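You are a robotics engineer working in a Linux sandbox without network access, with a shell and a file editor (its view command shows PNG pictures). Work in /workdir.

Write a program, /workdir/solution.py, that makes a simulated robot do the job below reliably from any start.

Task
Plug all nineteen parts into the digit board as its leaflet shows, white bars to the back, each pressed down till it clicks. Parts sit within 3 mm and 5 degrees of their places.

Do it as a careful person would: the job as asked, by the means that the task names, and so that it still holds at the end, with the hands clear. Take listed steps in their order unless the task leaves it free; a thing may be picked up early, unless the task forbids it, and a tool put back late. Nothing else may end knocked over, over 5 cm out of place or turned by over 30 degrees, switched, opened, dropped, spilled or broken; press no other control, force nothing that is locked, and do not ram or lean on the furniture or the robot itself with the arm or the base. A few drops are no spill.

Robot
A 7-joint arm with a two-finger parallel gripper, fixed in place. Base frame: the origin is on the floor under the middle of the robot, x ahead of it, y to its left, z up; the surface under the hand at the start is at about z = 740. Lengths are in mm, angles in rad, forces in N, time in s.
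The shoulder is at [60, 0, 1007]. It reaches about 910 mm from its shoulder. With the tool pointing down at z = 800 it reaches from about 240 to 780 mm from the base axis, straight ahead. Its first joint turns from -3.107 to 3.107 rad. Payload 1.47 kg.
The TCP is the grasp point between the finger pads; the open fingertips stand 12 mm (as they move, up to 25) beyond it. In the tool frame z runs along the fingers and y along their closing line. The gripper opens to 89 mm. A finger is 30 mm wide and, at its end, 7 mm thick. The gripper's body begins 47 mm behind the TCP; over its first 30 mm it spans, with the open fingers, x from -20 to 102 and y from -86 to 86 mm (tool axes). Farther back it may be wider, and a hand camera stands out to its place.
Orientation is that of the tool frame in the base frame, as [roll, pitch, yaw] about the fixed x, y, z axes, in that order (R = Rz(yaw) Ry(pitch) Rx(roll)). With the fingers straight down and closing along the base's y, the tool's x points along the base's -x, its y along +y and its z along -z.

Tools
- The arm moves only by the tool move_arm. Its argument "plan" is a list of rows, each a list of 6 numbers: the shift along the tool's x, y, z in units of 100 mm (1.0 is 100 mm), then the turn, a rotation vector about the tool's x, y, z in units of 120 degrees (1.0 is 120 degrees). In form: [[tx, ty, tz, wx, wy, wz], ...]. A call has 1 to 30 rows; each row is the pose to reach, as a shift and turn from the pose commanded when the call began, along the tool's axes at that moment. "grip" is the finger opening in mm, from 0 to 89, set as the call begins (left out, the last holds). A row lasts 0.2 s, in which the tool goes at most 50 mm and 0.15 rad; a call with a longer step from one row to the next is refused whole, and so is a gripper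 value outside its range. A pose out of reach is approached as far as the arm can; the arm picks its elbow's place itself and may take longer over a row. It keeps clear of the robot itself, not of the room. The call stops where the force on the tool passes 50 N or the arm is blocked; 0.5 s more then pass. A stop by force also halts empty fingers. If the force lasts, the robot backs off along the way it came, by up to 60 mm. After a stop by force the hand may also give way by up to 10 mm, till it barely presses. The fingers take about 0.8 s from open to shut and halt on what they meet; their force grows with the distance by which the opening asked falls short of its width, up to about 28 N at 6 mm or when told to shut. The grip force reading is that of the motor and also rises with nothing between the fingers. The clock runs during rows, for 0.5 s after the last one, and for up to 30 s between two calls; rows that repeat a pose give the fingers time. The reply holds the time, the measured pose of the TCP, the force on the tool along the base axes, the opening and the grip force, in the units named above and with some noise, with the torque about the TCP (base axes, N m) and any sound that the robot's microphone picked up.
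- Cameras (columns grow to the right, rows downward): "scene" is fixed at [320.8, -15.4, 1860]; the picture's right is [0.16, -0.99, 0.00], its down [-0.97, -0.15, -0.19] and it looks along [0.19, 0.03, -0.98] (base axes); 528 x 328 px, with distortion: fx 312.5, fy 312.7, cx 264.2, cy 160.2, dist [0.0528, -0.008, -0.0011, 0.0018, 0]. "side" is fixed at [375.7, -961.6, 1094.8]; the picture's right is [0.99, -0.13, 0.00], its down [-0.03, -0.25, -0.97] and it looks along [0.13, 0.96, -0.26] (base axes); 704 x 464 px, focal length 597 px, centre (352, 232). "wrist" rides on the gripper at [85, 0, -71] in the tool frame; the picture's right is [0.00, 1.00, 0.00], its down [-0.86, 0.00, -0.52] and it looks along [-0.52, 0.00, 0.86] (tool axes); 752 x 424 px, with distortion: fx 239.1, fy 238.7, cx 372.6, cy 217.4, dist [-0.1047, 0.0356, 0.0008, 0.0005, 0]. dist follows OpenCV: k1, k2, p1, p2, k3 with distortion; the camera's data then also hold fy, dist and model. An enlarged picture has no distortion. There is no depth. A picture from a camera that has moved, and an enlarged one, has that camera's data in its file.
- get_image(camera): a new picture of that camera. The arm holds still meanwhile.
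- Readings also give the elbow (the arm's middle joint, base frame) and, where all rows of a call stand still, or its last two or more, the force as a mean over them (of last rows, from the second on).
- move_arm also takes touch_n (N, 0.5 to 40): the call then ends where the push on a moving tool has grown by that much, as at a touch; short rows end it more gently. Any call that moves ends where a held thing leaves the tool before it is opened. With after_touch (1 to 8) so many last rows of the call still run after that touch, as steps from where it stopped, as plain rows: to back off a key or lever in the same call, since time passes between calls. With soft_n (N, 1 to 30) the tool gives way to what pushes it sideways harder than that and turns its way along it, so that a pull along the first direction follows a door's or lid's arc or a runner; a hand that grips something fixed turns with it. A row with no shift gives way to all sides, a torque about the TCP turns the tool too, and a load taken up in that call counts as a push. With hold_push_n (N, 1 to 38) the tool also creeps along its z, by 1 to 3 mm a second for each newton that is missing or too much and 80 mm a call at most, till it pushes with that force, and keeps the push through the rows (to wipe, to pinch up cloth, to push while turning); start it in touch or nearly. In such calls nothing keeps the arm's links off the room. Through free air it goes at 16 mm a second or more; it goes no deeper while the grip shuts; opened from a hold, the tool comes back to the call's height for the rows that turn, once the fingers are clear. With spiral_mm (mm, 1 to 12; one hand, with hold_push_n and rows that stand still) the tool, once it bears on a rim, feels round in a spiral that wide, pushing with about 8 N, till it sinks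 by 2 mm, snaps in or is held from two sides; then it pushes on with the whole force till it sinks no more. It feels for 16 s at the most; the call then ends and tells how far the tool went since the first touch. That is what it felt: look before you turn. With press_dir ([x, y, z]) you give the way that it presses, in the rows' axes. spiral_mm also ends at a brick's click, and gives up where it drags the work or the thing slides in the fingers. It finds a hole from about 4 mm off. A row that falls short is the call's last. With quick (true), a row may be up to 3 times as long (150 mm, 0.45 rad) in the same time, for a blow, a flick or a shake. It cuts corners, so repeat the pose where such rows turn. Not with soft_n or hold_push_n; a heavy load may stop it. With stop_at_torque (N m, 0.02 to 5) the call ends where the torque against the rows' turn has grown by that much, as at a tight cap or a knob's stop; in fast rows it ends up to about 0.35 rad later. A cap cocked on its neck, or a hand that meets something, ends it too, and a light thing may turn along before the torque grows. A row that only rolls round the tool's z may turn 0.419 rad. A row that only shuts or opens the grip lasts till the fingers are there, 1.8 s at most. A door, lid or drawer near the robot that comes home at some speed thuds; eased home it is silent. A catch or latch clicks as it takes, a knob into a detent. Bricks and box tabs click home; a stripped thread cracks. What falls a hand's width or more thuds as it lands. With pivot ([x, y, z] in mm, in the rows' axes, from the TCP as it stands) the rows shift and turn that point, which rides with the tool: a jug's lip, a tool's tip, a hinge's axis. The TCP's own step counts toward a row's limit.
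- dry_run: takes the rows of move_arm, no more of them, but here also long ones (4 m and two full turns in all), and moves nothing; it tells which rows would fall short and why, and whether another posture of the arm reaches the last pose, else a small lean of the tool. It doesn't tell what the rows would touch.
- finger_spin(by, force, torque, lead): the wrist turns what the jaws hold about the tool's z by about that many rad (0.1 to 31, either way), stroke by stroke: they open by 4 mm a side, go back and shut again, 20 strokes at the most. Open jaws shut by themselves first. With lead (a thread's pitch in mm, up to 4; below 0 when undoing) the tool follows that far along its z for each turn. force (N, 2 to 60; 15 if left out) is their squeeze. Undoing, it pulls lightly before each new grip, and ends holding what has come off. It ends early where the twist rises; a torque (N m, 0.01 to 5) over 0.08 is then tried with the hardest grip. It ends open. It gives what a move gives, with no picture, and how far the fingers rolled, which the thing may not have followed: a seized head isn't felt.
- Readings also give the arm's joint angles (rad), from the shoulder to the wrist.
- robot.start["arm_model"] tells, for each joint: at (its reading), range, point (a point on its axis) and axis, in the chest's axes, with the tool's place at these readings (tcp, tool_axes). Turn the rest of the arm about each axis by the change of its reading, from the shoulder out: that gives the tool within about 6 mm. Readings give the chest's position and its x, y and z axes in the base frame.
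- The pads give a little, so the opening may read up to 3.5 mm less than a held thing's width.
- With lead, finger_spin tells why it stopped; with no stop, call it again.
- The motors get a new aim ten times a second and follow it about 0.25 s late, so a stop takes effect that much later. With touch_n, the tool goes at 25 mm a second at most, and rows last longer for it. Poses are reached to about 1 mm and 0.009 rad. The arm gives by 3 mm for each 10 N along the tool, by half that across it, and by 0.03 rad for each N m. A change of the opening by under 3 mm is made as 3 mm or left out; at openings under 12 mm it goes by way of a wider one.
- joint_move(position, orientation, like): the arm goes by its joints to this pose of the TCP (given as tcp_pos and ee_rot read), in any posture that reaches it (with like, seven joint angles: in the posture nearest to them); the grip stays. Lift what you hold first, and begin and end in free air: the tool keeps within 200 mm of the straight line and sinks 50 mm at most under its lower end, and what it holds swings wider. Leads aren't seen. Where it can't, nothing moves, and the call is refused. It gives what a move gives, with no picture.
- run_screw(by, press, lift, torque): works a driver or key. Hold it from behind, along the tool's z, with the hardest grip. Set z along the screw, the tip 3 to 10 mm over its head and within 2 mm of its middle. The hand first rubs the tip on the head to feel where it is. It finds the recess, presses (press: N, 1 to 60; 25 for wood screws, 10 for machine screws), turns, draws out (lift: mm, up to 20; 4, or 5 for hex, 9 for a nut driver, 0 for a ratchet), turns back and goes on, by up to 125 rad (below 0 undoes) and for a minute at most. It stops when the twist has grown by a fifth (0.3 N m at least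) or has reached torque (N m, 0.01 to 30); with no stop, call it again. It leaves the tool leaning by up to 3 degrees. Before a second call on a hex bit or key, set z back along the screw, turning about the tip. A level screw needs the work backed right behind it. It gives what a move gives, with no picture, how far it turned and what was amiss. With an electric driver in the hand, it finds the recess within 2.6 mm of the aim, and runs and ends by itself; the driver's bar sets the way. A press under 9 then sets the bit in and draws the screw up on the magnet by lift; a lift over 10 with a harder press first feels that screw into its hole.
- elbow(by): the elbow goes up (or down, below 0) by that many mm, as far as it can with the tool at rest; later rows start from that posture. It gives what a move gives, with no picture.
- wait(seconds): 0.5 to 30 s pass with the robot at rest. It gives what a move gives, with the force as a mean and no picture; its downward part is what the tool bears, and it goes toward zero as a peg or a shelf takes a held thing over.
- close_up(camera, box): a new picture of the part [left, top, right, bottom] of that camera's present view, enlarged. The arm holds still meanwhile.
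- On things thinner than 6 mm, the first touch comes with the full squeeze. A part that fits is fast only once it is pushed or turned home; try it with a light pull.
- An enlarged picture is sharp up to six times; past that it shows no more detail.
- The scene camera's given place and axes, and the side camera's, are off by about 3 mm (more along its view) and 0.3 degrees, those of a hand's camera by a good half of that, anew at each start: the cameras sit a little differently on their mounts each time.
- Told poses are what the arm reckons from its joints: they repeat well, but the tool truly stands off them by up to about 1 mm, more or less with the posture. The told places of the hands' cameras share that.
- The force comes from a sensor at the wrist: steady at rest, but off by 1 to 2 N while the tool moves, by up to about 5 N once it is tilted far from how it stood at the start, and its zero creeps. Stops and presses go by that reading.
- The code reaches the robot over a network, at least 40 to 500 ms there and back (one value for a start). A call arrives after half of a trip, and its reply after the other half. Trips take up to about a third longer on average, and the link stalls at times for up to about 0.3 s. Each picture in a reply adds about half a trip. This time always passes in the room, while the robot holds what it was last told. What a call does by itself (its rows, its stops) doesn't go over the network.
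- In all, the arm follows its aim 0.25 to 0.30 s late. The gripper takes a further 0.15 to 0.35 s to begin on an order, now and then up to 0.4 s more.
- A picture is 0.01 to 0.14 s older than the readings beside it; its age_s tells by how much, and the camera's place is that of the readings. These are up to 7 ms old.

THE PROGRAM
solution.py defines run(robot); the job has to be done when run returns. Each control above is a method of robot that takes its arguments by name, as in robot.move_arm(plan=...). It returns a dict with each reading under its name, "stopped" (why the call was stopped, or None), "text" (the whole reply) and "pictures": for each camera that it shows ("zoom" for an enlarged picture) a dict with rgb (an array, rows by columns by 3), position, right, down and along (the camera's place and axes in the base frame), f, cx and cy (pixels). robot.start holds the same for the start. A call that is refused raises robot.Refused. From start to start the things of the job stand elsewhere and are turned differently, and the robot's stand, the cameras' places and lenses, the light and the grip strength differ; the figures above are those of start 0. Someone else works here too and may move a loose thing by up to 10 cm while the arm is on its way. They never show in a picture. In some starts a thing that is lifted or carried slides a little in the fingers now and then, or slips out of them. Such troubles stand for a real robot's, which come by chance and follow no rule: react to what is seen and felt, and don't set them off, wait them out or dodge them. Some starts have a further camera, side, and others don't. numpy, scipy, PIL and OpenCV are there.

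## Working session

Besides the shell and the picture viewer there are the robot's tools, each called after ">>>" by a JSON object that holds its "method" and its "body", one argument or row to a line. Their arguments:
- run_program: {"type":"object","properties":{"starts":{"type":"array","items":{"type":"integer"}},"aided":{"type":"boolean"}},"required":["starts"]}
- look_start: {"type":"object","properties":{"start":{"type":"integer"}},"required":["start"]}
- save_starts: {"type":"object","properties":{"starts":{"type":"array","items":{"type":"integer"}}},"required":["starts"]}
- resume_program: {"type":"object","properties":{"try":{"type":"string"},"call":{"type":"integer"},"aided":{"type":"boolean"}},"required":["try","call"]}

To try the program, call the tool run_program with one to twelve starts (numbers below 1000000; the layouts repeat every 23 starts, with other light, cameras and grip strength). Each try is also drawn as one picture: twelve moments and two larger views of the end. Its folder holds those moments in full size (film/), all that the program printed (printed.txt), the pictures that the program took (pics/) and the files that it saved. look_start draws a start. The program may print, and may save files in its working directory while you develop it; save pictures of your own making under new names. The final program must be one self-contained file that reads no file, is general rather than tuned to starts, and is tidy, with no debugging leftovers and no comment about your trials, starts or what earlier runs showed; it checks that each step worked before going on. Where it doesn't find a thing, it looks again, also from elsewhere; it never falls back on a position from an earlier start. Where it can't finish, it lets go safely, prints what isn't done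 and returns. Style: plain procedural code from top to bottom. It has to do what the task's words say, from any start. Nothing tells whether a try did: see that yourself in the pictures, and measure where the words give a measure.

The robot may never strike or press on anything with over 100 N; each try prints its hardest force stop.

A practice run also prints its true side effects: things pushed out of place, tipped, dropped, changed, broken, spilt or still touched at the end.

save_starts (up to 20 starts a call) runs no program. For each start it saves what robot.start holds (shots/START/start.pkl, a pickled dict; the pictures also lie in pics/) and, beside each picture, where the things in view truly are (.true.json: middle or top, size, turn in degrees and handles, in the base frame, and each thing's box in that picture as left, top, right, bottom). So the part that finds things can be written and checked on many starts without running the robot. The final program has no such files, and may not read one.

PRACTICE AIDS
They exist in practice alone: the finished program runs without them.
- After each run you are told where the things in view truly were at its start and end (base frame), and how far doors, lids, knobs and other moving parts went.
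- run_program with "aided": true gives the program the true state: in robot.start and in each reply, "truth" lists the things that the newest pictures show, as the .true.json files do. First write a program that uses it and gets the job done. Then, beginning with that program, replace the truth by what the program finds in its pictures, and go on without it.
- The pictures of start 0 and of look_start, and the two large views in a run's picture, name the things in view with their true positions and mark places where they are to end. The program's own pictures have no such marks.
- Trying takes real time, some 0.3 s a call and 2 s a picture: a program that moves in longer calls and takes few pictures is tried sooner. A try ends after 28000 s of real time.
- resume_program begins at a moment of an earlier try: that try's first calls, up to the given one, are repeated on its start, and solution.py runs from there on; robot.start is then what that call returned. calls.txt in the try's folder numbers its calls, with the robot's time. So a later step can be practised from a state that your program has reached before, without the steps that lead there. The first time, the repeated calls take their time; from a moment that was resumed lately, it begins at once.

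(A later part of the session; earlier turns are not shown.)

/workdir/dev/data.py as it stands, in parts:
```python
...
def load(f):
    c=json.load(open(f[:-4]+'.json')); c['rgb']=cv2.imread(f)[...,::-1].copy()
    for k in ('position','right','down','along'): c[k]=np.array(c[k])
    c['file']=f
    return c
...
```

View /tmp/endsA.png

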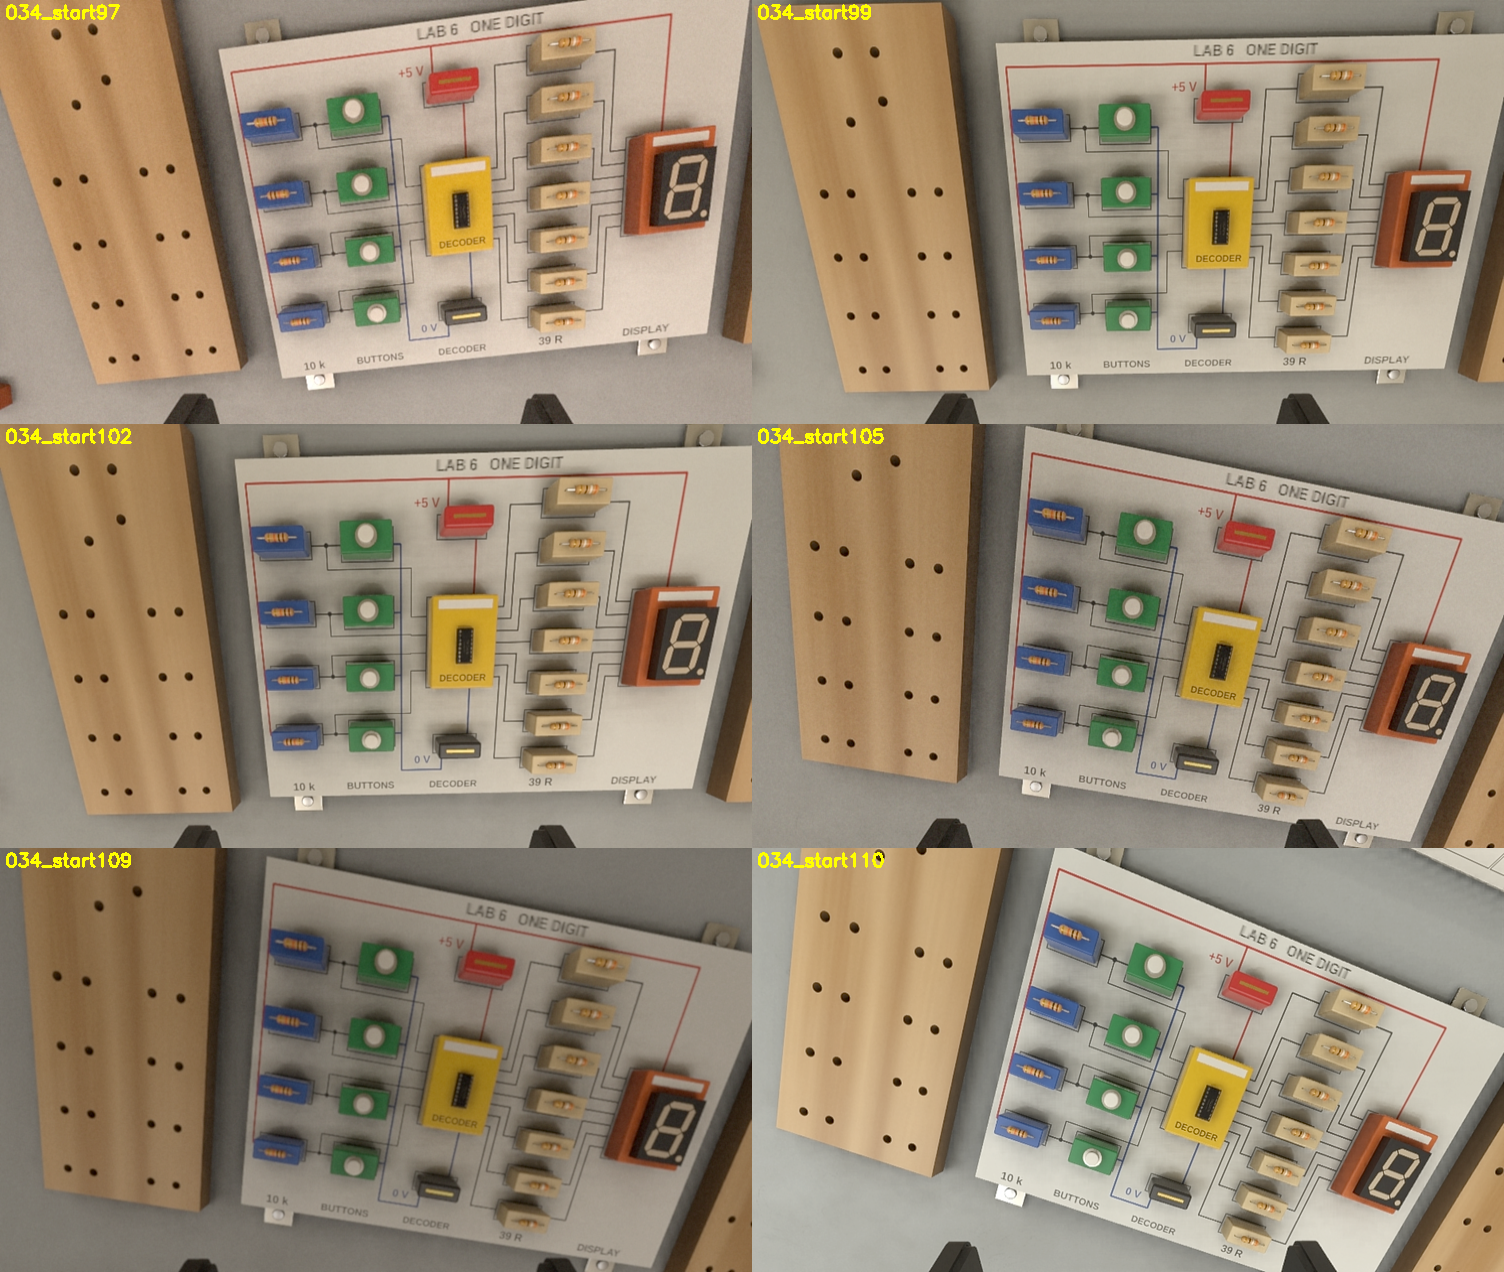

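View /tmp/endsB.png

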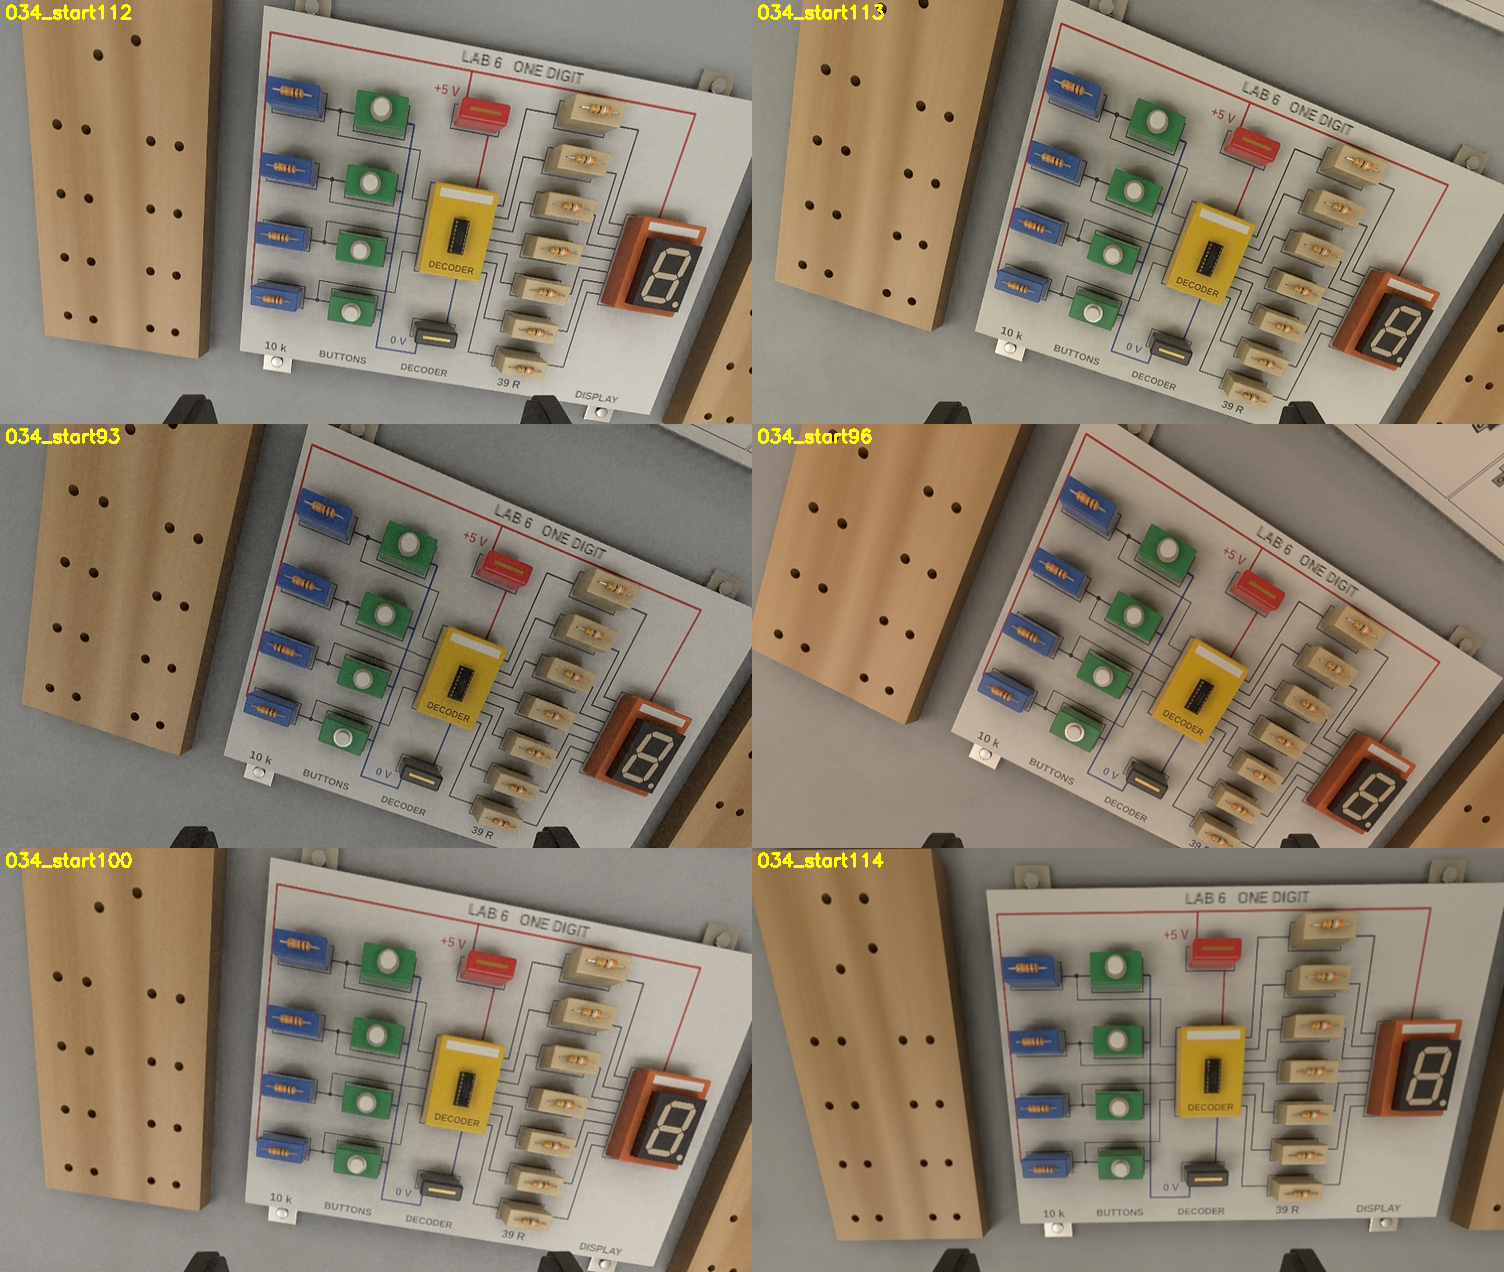

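View /workdir/runs/034_start99/film.png

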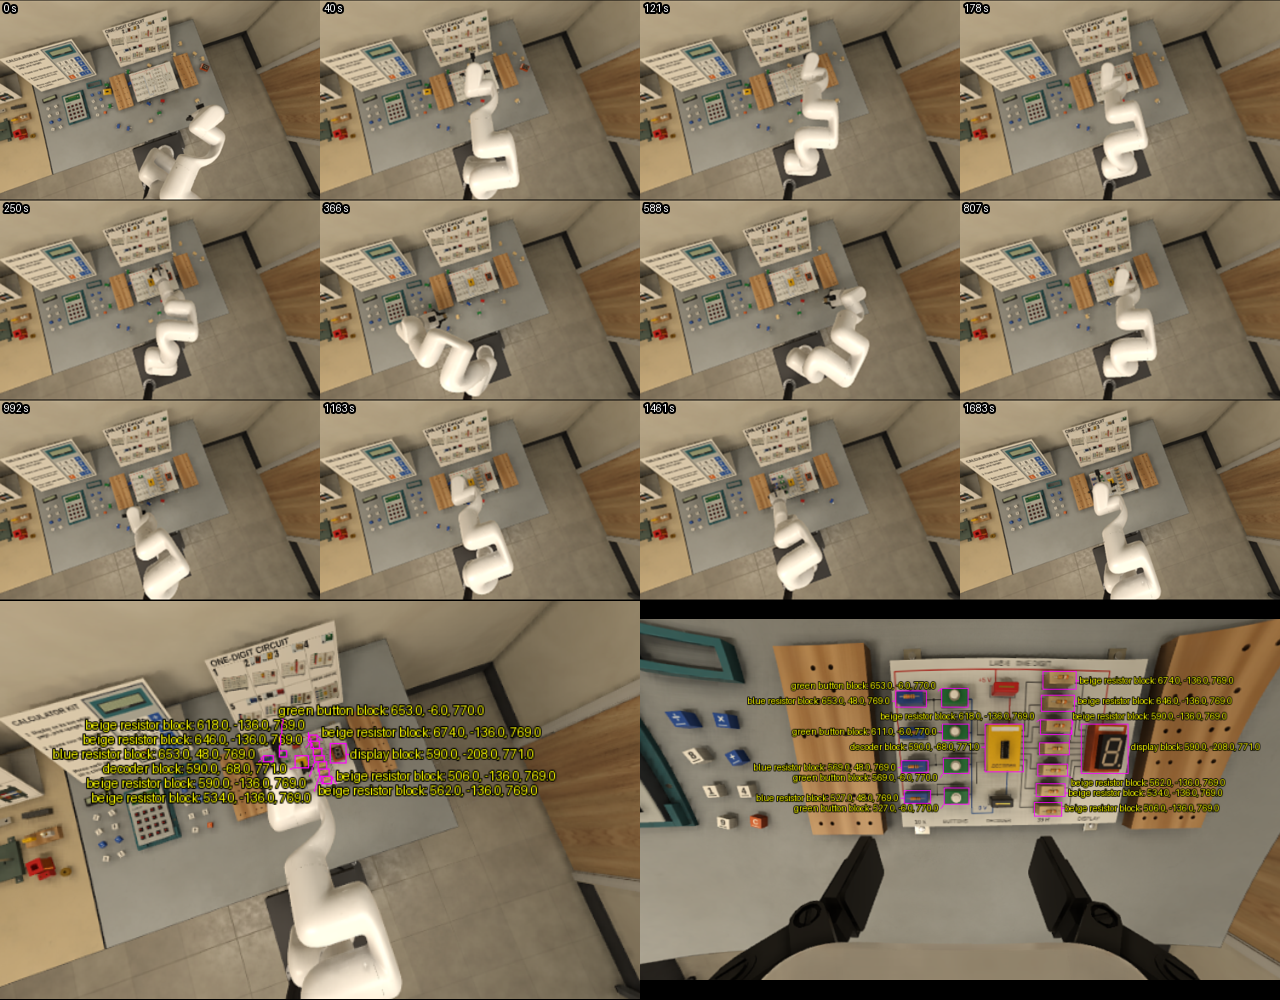

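```bash
cd /workdir && cat > dev/seq.py <<'EOF'
import sys,glob,json,numpy as np
r=sys.argv[1]; lo,hi=map(int,sys.argv[2:4])
L=[l.split() for l in open(f'/workdir/runs/{r}/calls.txt')]
Z=iter(sorted(glob.glob(f'/workdir/runs/{r}/pics/*zoom.json'),key=lambda f:int(f.split('/')[-1].split('_')[0])))
t0=0; line=''
for l in L:
    n,t,name=int(l[0]),float(l[1]),l[3]
    if name=='close_up':
        f=next(Z); c=json.load(open(f))
        if lo<=n<=hi: print(line,f'[{n} t{t:.0f} pic{f.split("/")[-1][:3]}',np.round(c['position']).astype(int),np.round(c['along'],2),'f',int(c['f']),']')
        line=''
    elif lo<=n<=hi: line+=f' {name[0].upper()}{t-t0:.1f}'
    t0=t
EOF
python3 dev/seq.py 034_start99 130 480
```

```text
 M2.5 M1.4 M1.9 J2.0 J2.4 M1.1 [136 t242 pic161 [ 642 -134  934] [ 0.4   0.   -0.92] f 744 ]
 M2.0 M1.9 [139 t246 pic164 [ 642 -135  902] [ 0.4   0.   -0.92] f 750 ]
 M1.5 M1.7 M1.0 M1.4 J2.0 J1.8 M1.0 M2.5 M2.3 M1.7 W1.7 M1.8 J1.5 [153 t269 pic180 [ 748 -309  947] [-0.25  0.12 -0.96] f 642 ]
 J1.3 [155 t270 pic182 [ 749 -253  939] [-0.25  0.12 -0.96] f 622 ]
 M16.5 J3.8 M1.2 [159 t292 pic187 [ 640 -289  826] [ 0.83 -0.11 -0.55] f 681 ]
 M2.5 M2.1 M1.9 J3.9 M1.4 M2.1 M1.3 M1.8 M1.5 M1.1 J2.0 [171 t314 pic200 [374  26 939] [-0.42  0.41 -0.81] f 619 ]
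 J3.1 [173 t317 pic202 [396 108 912] [-0.41 -0.6  -0.69] f 645 ]
 M11.1 J1.7 M1.1 [177 t331 pic207 [418  33 846] [-0.72 -0.04 -0.69] f 685 ]
 M2.5 M2.1 M1.9 J2.8 M1.3 M1.8 M1.3 M1.8 M1.7 M1.1 J1.6 [189 t351 pic220 [408 184 947] [-0.41  0.17 -0.9 ] f 619 ]
 J1.8 [191 t353 pic222 [520 183 912] [-0.67  0.27 -0.69] f 635 ]
 M2.7 J2.4 M1.2 [195 t360 pic226 [400 306 790] [ 0.04 -0.97 -0.24] f 682 ]
 M2.5 M1.6 M1.9 J2.2 J2.8 M0.9 [202 t372 pic234 [ 634 -134  937] [ 0.24  0.   -0.97] f 745 ]
 M2.1 M1.9 [205 t376 pic237 [ 634 -135  903] [ 0.24  0.   -0.97] f 745 ]
 M1.5 M1.8 M0.9 M1.6 J1.6 J1.8 M1.0 M2.6 M2.3 M1.8 W1.7 M1.9 J1.6 [219 t398 pic252 [ 782 -344  939] [-0.1   0.05 -0.99] f 632 ]
 J2.6 [221 t401 pic254 [ 782 -420  940] [-0.25  0.13 -0.96] f 626 ]
 M23.3 J3.0 M1.3 [225 t429 pic259 [ 714 -420  856] [ 0.72  0.19 -0.67] f 683 ]
 M2.0 M2.5 M3.2 M1.9 W1.7 M1.9 M1.9 J2.9 [234 t447 pic269 [ 707 -462  946] [-0.23  0.17 -0.96] f 647 ]
 J1.7 [236 t449 pic271 [ 652 -461  939] [-0.09  0.06 -0.99] f 629 ]
 M12.4 J3.6 M1.2 [240 t466 pic275 [ 638 -369  809] [ 0.54 -0.74 -0.4 ] f 683 ]
 M2.5 M2.1 M1.9 J2.8 M1.5 M2.1 M1.3 M1.8 M1.5 M1.1 J2.1 [252 t487 pic288 [ 649 -506  947] [-0.21  0.18 -0.96] f 642 ]
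 J1.6 [254 t489 pic290 [ 609 -466  939] [-0.08  0.07 -0.99] f 630 ]
 M12.7 J2.5 M1.2 [258 t506 pic295 [ 641 -538  904] [ 0.    0.02 -1.  ] f 680 ]
 M2.5 M1.5 M2.0 J3.1 M1.5 M1.7 M1.4 M1.7 M1.8 M1.2 J2.3 [270 t526 pic307 [ 347 -151  947] [-0.09  0.43 -0.9 ] f 619 ]
 J1.9 [272 t529 pic310 [ 347 -263  912] [-0.15  0.71 -0.69] f 641 ]
 M2.9 J1.6 M1.2 [276 t534 pic314 [ 288 -259  789] [ 0.45  0.86 -0.24] f 683 ]
 M2.4 M1.6 M1.9 J1.8 J2.7 M1.1 [283 t546 pic321 [ 607 -135  938] [ 0.24  0.   -0.97] f 750 ]
 M2.1 M2.0 [286 t550 pic324 [ 606 -134  904] [ 0.24  0.   -0.97] f 744 ]
 M1.6 M1.7 M0.9 M1.5 J2.0 J1.7 M0.9 M2.4 M2.4 M1.7 W1.7 M1.7 J2.2 [300 t573 pic339 [ 377 -256  946] [-0.34  0.28 -0.9 ] f 619 ]
 J1.9 [302 t575 pic341 [ 456 -175  911] [-0.71 -0.13 -0.69] f 630 ]
 M2.8 J2.4 M1.2 [306 t582 pic345 [ 347 -370  819] [ 0.21  0.85 -0.48] f 684 ]
 M2.6 M2.0 M2.2 J2.2 J2.6 M1.0 [313 t594 pic353 [ 548 -134  933] [ 0.48 -0.   -0.88] f 749 ]
 M2.2 M1.9 [316 t598 pic356 [ 546 -135  898] [ 0.5   0.   -0.87] f 743 ]
 M1.4 M1.7 M0.9 M1.7 J2.3 J1.9 M1.0 M2.5 M2.4 M1.8 W1.7 M1.7 J2.0 [330 t622 pic371 [ 782 -361  946] [-0.25  0.13 -0.96] f 646 ]
 J1.8 [332 t624 pic373 [ 743 -321  939] [-0.09  0.05 -0.99] f 628 ]
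 M17.6 J1.3 J1.3 M1.2 [337 t645 pic378 [ 768 -350  908] [ 0.35 -0.2  -0.92] f 672 ]
 M2.5 M1.7 M2.1 M4.2 J2.9 M1.3 M2.3 M1.4 M1.7 M1.5 M1.2 J2.7 [350 t671 pic393 [376 111 949] [-0.16 -0.41 -0.9 ] f 619 ]
 J1.9 [352 t673 pic395 [376 222 915] [-0.26 -0.67 -0.7 ] f 636 ]
 M2.9 J1.3 M1.9 [356 t679 pic399 [389 227 820] [-0.09 -0.87 -0.48] f 684 ]
 M2.5 M2.1 M2.1 J2.9 W1.7 J1.2 M5.5 W1.7 M1.2 J3.0 J1.8 M1.3 M1.8 M1.3 M1.7 M1.2 M1.7 J2.8 [375 t717 pic420 [ 348 -330  947] [-0.28  0.34 -0.9 ] f 620 ]
 J2.7 [377 t720 pic422 [ 458 -328  913] [-0.72 -0.01 -0.69] f 647 ]
 M2.9 J2.5 M1.1 [381 t727 pic427 [ 252 -410  790] [ 0.73  0.64 -0.24] f 682 ]
 M2.5 M1.6 M1.9 J2.1 M3.6 M0.9 [388 t739 pic435 [ 550 -134  937] [ 0.24  0.   -0.97] f 745 ]
 M1.8 M2.0 [391 t743 pic438 [ 550 -134  904] [ 0.24  0.   -0.97] f 750 ]
 M1.6 M1.7 M1.0 M1.6 J1.9 J1.6 M1.0 M2.5 M2.4 M1.8 W1.7 M1.9 J2.8 [405 t767 pic453 [ 348 -148  947] [-0.1   0.43 -0.9 ] f 619 ]
 J2.5 [407 t770 pic455 [ 460 -147  912] [-0.64  0.34 -0.69] f 632 ]
 M2.8 J2.0 M1.1 [411 t776 pic459 [402 -40 810] [-0.43 -0.81 -0.4 ] f 684 ]
 M2.6 M1.5 M2.3 M3.7 M2.6 M1.0 [418 t790 pic468 [ 501 -135  935] [ 0.4   0.01 -0.92] f 744 ]
 M2.1 M1.9 [421 t794 pic471 [ 501 -135  902] [ 0.4   0.01 -0.91] f 750 ]
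 M1.3 M1.8 M0.9 M1.3 J2.3 J1.8 M1.0 M2.5 M2.3 M1.9 W1.7 M1.7 J3.0 [435 t817 pic486 [406 185 947] [-0.09 -0.43 -0.9 ] f 619 ]
 J1.9 [437 t820 pic488 [405 297 913] [-0.15 -0.7  -0.7 ] f 641 ]
 M2.9 J1.4 M1.9 [441 t826 pic492 [401 307 790] [ 0.04 -0.97 -0.24] f 682 ]
 M2.5 M1.5 M2.2 J2.4 M2.8 M1.0 [448 t838 pic500 [ 494 -134  939] [ 0.24 -0.   -0.97] f 745 ]
 M2.0 M2.0 [451 t843 pic503 [ 493 -134  904] [ 0.24 -0.   -0.97] f 750 ]
 M1.8 M1.7 M1.0 M1.3 J1.8 J1.8 M0.9 M2.6 M2.3 M1.7 W1.8 M1.9 J2.2 [465 t866 pic518 [354 -49 949] [-0.34 -0.28 -0.9 ] f 619 ]
 J2.7 [467 t868 pic520 [467 -50 914] [-0.71  0.13 -0.69] f 642 ]
 M15.1 J1.2 M1.2 [471 t886 pic524 [450 -55 854] [-0.66  0.03 -0.75] f 686 ]
```

```bash
cd /workdir && sed -n 356,368p runs/034_start99/calls.txt; cat > solution.py <<'EOF'
def run(robot):
    print(robot.start["text"][:1500])
    print({k: v for k, v in robot.start.items() if k not in ("text", "pictures", "arm_model")})
    for camera in ("scene", "side", "wrist"):
        try:
            robot.get_image(camera=camera)
        except robot.Refused as refusal:
            print(refusal)
EOF
```

```text
356 679.3 s close_up
357 681.8 s move_arm
358 683.9 s move_arm
359 686.0 s move_arm
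360 688.9 s joint_move
361 690.6 s wait
362 691.8 s joint_move
363 697.3 s move_arm
364 699.0 s wait
365 700.2 s move_arm
366 703.2 s joint_move
367 705.0 s joint_move
368 706.3 s move_arm
```

>>> {"method": "resume_program", "body": {
  "try": "034_start99",
  "call": 362
}}

```text
start 99: the program ran to its end; ended at 692 s after 3 calls; force stops 1, the hardest at 50 N; side effects: db resistor g is still touched; db resistor g does not stay where it was left; picture: runs/035_start99/film.png
truly, at the start (base frame, mm): decoder block middle [624.0, 265.0, 760.0], turned -11.0 degrees; display block middle [569.0, -490.0, 760.0], turned -42.0 degrees; beige resistor block middle [321.0, 25.0, 747.0], turned -87.0 degrees; beige resistor block middle [346.0, -355.0, 747.0], turned 108.0 degrees; beige resistor block middle [730.0, -100.0, 747.0], turned -134.0 degrees; beige resistor block middle [645.0, -502.0, 747.0], turned -9.0 degrees; beige resistor block middle [818.0, -379.0, 747.0], turned -9.0 degrees; beige resistor block middle [701.0, -459.0, 747.0], turned 36.0 degrees; beige resistor block middle [748.0, -305.0, 747.0], turned -26.0 degrees; green button block middle [730.0, 79.0, 749.0], turned 157.0 degrees; blue resistor block middle [629.0, 91.0, 757.0], turned 83.0 degrees; green button block middle [516.0, 276.0, 749.0], turned 163.0 degrees; blue resistor block middle [315.0, 195.0, 747.0], turned 151.0 degrees; green button block middle [684.0, 257.0, 749.0], turned -113.0 degrees; blue resistor block middle [358.0, 267.0, 747.0], turned -26.0 degrees; green button block middle [356.0, -53.0, 749.0], turned -92.0 degrees
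truly, at the end (base frame, mm): decoder block middle [590.0, -68.0, 771.0], turned -90.0 degrees; display block middle [590.0, -208.0, 771.0], turned -90.0 degrees; beige resistor block middle [646.0, -136.0, 769.0], turned 90.0 degrees; beige resistor block middle [674.0, -136.0, 769.0], turned 90.0 degrees; beige resistor block middle [590.0, -136.0, 769.0], turned 90.0 degrees; beige resistor block middle [618.0, -136.0, 769.0], turned 89.0 degrees; beige resistor block middle [405.0, 177.0, 747.0], turned -178.0 degrees; beige resistor block middle [347.0, -328.0, 747.0], turned -49.0 degrees; beige resistor block middle [597.0, -76.0, 921.0], turned 106.0 degrees; green button block middle [730.0, 79.0, 749.0], turned 157.0 degrees; blue resistor block middle [629.0, 91.0, 757.0], turned 83.0 degrees; green button block middle [516.0, 276.0, 749.0], turned 163.0 degrees; blue resistor block middle [315.0, 195.0, 747.0], turned 151.0 degrees; green button block middle [684.0, 257.0, 749.0], turned -113.0 degrees; blue resistor block middle [358.0, 267.0, 747.0], turned -26.0 degrees; green button block middle [356.0, -53.0, 749.0], turned -92.0 degrees
t: 690.6
tcp_pos: [573.1, -131.0, 953.9]
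ee_rot: [2.63, -0.628, 0.52]
ft_force: [3.7, -20.4, 3.8]
ft_torque: [1.44, 0.18, 1.23]
width: 31.9
grip_force: 27.9
joint angles: [-0.176, -0.049, -0.206, 2.513, -0.696, -0.14, -0.007]
elbow: [95.1, -17.0, 1301.9]
chest position: [-0.3, -1.8, 1007.1]
chest axes: [[1.0, -0.0002, 0.0005], [0.0002, 1.0, 0.0019], [-0.0005, -0.0019, 1.0]]
stops so far: 1, the hardest at 50 N
stopped: the force on the tool passed its limit at 50 N (the readings are from after the stop); the commanded pose is now the measured one
{'stopped': 'the force on the tool passed its limit at 50 N (the readings are from after the stop); the commanded pose is now the measured one', 't': 690.6, 'tcp_pos': [573.1, -131.0, 953.9], 'ee_rot': [2.63, -0.628, 0.52], 'ft_force': [3.7, -20.4, 3.8], 'ft_torque': [1.44, 0.18, 1.23], 'width': 31.9, 'grip_force': 27.9, 'joint angles': [-0.176, -0.049, -0.206, 2.513, -0.696, -0.14, -0.007], 'elbow': [95.1, -17.0, 1301.9], 'chest position': [-0.3, -1.8, 1007.1], 'chest axes': [[1.0, -0.0002, 0.0005], [0.0002, 1.0, 0.0019], [-0.0005, -0.0019, 1.0]], 'stops so far': '1, the hardest at 50 N'}
```

>>> {"method": "resume_program", "body": {
  "try": "034_start99",
  "call": 360
}}

```text
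start 99: the program ran to its end; ended at 689 s after 3 calls; force stops 0; side effects: db resistor g is still touched; picture: runs/036_start99/film.png
truly, at the start (base frame, mm): decoder block middle [624.0, 265.0, 760.0], turned -11.0 degrees; display block middle [569.0, -490.0, 760.0], turned -42.0 degrees; beige resistor block middle [321.0, 25.0, 747.0], turned -87.0 degrees; beige resistor block middle [346.0, -355.0, 747.0], turned 108.0 degrees; beige resistor block middle [730.0, -100.0, 747.0], turned -134.0 degrees; beige resistor block middle [645.0, -502.0, 747.0], turned -9.0 degrees; beige resistor block middle [818.0, -379.0, 747.0], turned -9.0 degrees; beige resistor block middle [701.0, -459.0, 747.0], turned 36.0 degrees; beige resistor block middle [748.0, -305.0, 747.0], turned -26.0 degrees; green button block middle [730.0, 79.0, 749.0], turned 157.0 degrees; blue resistor block middle [629.0, 91.0, 757.0], turned 83.0 degrees; green button block middle [516.0, 276.0, 749.0], turned 163.0 degrees; blue resistor block middle [315.0, 195.0, 747.0], turned 151.0 degrees; green button block middle [684.0, 257.0, 749.0], turned -113.0 degrees; blue resistor block middle [358.0, 267.0, 747.0], turned -26.0 degrees; green button block middle [356.0, -53.0, 749.0], turned -92.0 degrees
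truly, at the end (base frame, mm): decoder block middle [590.0, -68.0, 771.0], turned -90.0 degrees; display block middle [590.0, -208.0, 771.0], turned -90.0 degrees; beige resistor block middle [646.0, -136.0, 769.0], turned 90.0 degrees; beige resistor block middle [674.0, -136.0, 769.0], turned 90.0 degrees; beige resistor block middle [590.0, -136.0, 769.0], turned 90.0 degrees; beige resistor block middle [618.0, -136.0, 769.0], turned 89.0 degrees; beige resistor block middle [405.0, 177.0, 747.0], turned -178.0 degrees; beige resistor block middle [347.0, -328.0, 747.0], turned -49.0 degrees; beige resistor block middle [584.0, -69.0, 901.0], turned 109.0 degrees; green button block middle [730.0, 79.0, 749.0], turned 157.0 degrees; blue resistor block middle [629.0, 91.0, 757.0], turned 83.0 degrees; green button block middle [516.0, 276.0, 749.0], turned 163.0 degrees; blue resistor block middle [315.0, 195.0, 747.0], turned 151.0 degrees; green button block middle [684.0, 257.0, 749.0], turned -113.0 degrees; blue resistor block middle [358.0, 267.0, 747.0], turned -26.0 degrees; green button block middle [356.0, -53.0, 749.0], turned -92.0 degrees
t: 688.1
tcp_pos: [563.0, -56.8, 913.1]
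ee_rot: [2.716, -0.548, 0.581]
ft_force: [-1.1, -1.0, -1.7]
ft_torque: [0.15, -0.19, 0.13]
width: 31.9
grip_force: 27.9
joint angles: [-0.009, -0.033, -0.218, 2.569, -0.616, -0.089, -0.056]
elbow: [101.1, -12.0, 1301.9]
chest position: [0.1, 0.1, 1006.9]
chest axes: [[1.0, 0.0, 0.0], [0.0, 1.0, -0.0002], [0.0, 0.0002, 1.0]]
{'stopped': None, 't': 688.1, 'tcp_pos': [563.0, -56.8, 913.1], 'ee_rot': [2.716, -0.548, 0.581], 'ft_force': [-1.1, -1.0, -1.7], 'ft_torque': [0.15, -0.19, 0.13], 'width': 31.9, 'grip_force': 27.9, 'joint angles': [-0.009, -0.033, -0.218, 2.569, -0.616, -0.089, -0.056], 'elbow': [101.1, -12.0, 1301.9], 'chest position': [0.1, 0.1, 1006.9], 'chest axes': [[1.0, 0.0, 0.0], [0.0, 1.0, -0.0002], [0.0, 0.0002, 1.0]]}
```

>>> {"method": "resume_program", "body": {
  "try": "034_start99",
  "call": 359
}}

```text
start 99: the program ran to its end; ended at 686 s after 3 calls; force stops 0; side effects: db resistor g is still touched; picture: runs/037_start99/film.png
truly, at the start (base frame, mm): decoder block middle [624.0, 265.0, 760.0], turned -11.0 degrees; display block middle [569.0, -490.0, 760.0], turned -42.0 degrees; beige resistor block middle [321.0, 25.0, 747.0], turned -87.0 degrees; beige resistor block middle [346.0, -355.0, 747.0], turned 108.0 degrees; beige resistor block middle [730.0, -100.0, 747.0], turned -134.0 degrees; beige resistor block middle [645.0, -502.0, 747.0], turned -9.0 degrees; beige resistor block middle [818.0, -379.0, 747.0], turned -9.0 degrees; beige resistor block middle [701.0, -459.0, 747.0], turned 36.0 degrees; beige resistor block middle [748.0, -305.0, 747.0], turned -26.0 degrees; green button block middle [730.0, 79.0, 749.0], turned 157.0 degrees; blue resistor block middle [629.0, 91.0,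 757.0], turned 83.0 degrees; green button block middle [516.0, 276.0, 749.0], turned 163.0 degrees; blue resistor block middle [315.0, 195.0, 747.0], turned 151.0 degrees; green button block middle [684.0, 257.0, 749.0], turned -113.0 degrees; blue resistor block middle [358.0, 267.0, 747.0], turned -26.0 degrees; green button block middle [356.0, -53.0, 749.0], turned -92.0 degrees
truly, at the end (base frame, mm): decoder block middle [590.0, -68.0, 771.0], turned -90.0 degrees; display block middle [590.0, -208.0, 771.0], turned -90.0 degrees; beige resistor block middle [646.0, -136.0, 769.0], turned 90.0 degrees; beige resistor block middle [674.0, -136.0, 769.0], turned 90.0 degrees; beige resistor block middle [590.0, -136.0, 769.0], turned 90.0 degrees; beige resistor block middle [618.0, -136.0, 769.0], turned 89.0 degrees; beige resistor block middle [405.0, 177.0, 747.0], turned -178.0 degrees; beige resistor block middle [347.0, -328.0, 747.0], turned -49.0 degrees; beige resistor block middle [374.0, 103.0, 819.0], turned 174.0 degrees; green button block middle [730.0, 79.0, 749.0], turned 157.0 degrees; blue resistor block middle [629.0, 91.0, 757.0], turned 83.0 degrees; green button block middle [516.0, 276.0, 749.0], turned 163.0 degrees; blue resistor block middle [315.0, 195.0, 747.0], turned 151.0 degrees; green button block middle [684.0, 257.0, 749.0], turned -113.0 degrees; blue resistor block middle [358.0, 267.0, 747.0], turned -26.0 degrees; green button block middle [356.0, -53.0, 749.0], turned -92.0 degrees
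t: 685.1
tcp_pos: [375.3, 116.7, 843.0]
ee_rot: [3.138, 0.524, 1.469]
ft_force: [0.2, -0.7, -0.7]
ft_torque: [0.05, 0.03, -0.05]
width: 31.9
grip_force: 27.9
joint angles: [0.529, 0.016, 0.066, 2.423, -0.449, 1.1, -0.588]
elbow: [107.1, 32.0, 1298.9]
joints allow a turn about the tool's z of: [3.491, -2.443]
chest position: [0.1, 0.0, 1006.9]
chest axes: [[1.0, 0.0, 0.0], [0.0, 1.0, 0.0], [0.0, 0.0, 1.0]]
{'stopped': None, 't': 685.1, 'tcp_pos': [375.3, 116.7, 843.0], 'ee_rot': [3.138, 0.524, 1.469], 'ft_force': [0.2, -0.7, -0.7], 'ft_torque': [0.05, 0.03, -0.05], 'width': 31.9, 'grip_force': 27.9, 'joint angles': [0.529, 0.016, 0.066, 2.423, -0.449, 1.1, -0.588], 'elbow': [107.1, 32.0, 1298.9], "joints allow a turn about the tool's z of": [3.491, -2.443], 'chest position': [0.1, 0.0, 1006.9], 'chest axes': [[1.0, 0.0, 0.0], [0.0, 1.0, 0.0], [0.0, 0.0, 1.0]]}
```

```bash
cd /workdir && cp dev/solution_034.py solution.py; ls -dt runs/* | head -4
```

```text
runs/037_start99
runs/036_start99
runs/035_start99
runs/034_start97
```

```bash
cd /workdir && ls runs/035_start99/pics runs/036_start99/pics; python3 - <<'EOF'
import cv2,glob,numpy as np
rows=[]
for r in ('036','035'):
    ims=[]
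    for cam in ('scene','side','wrist'):
        F=sorted(glob.glob(f'runs/{r}_start99/pics/*_{cam}.png'))
        if F:
            im=cv2.imread(F[-1]); im=(255*(im/255)**.7).astype(np.uint8); ims.append(cv2.resize(im,(int(im.shape[1]*460/im.shape[0]),460)))
    rows.append(np.hstack(ims))
cv2.imwrite('/tmp/hit.png',np.vstack(rows))
EOF
```

```text
runs/035_start99/pics:
407_scene.json
407_scene.png
408_side.json
408_side.png
409_wrist.json
409_wrist.png

runs/036_start99/pics:
404_scene.json
404_scene.png
405_side.json
405_side.png
406_wrist.json
406_wrist.png
```

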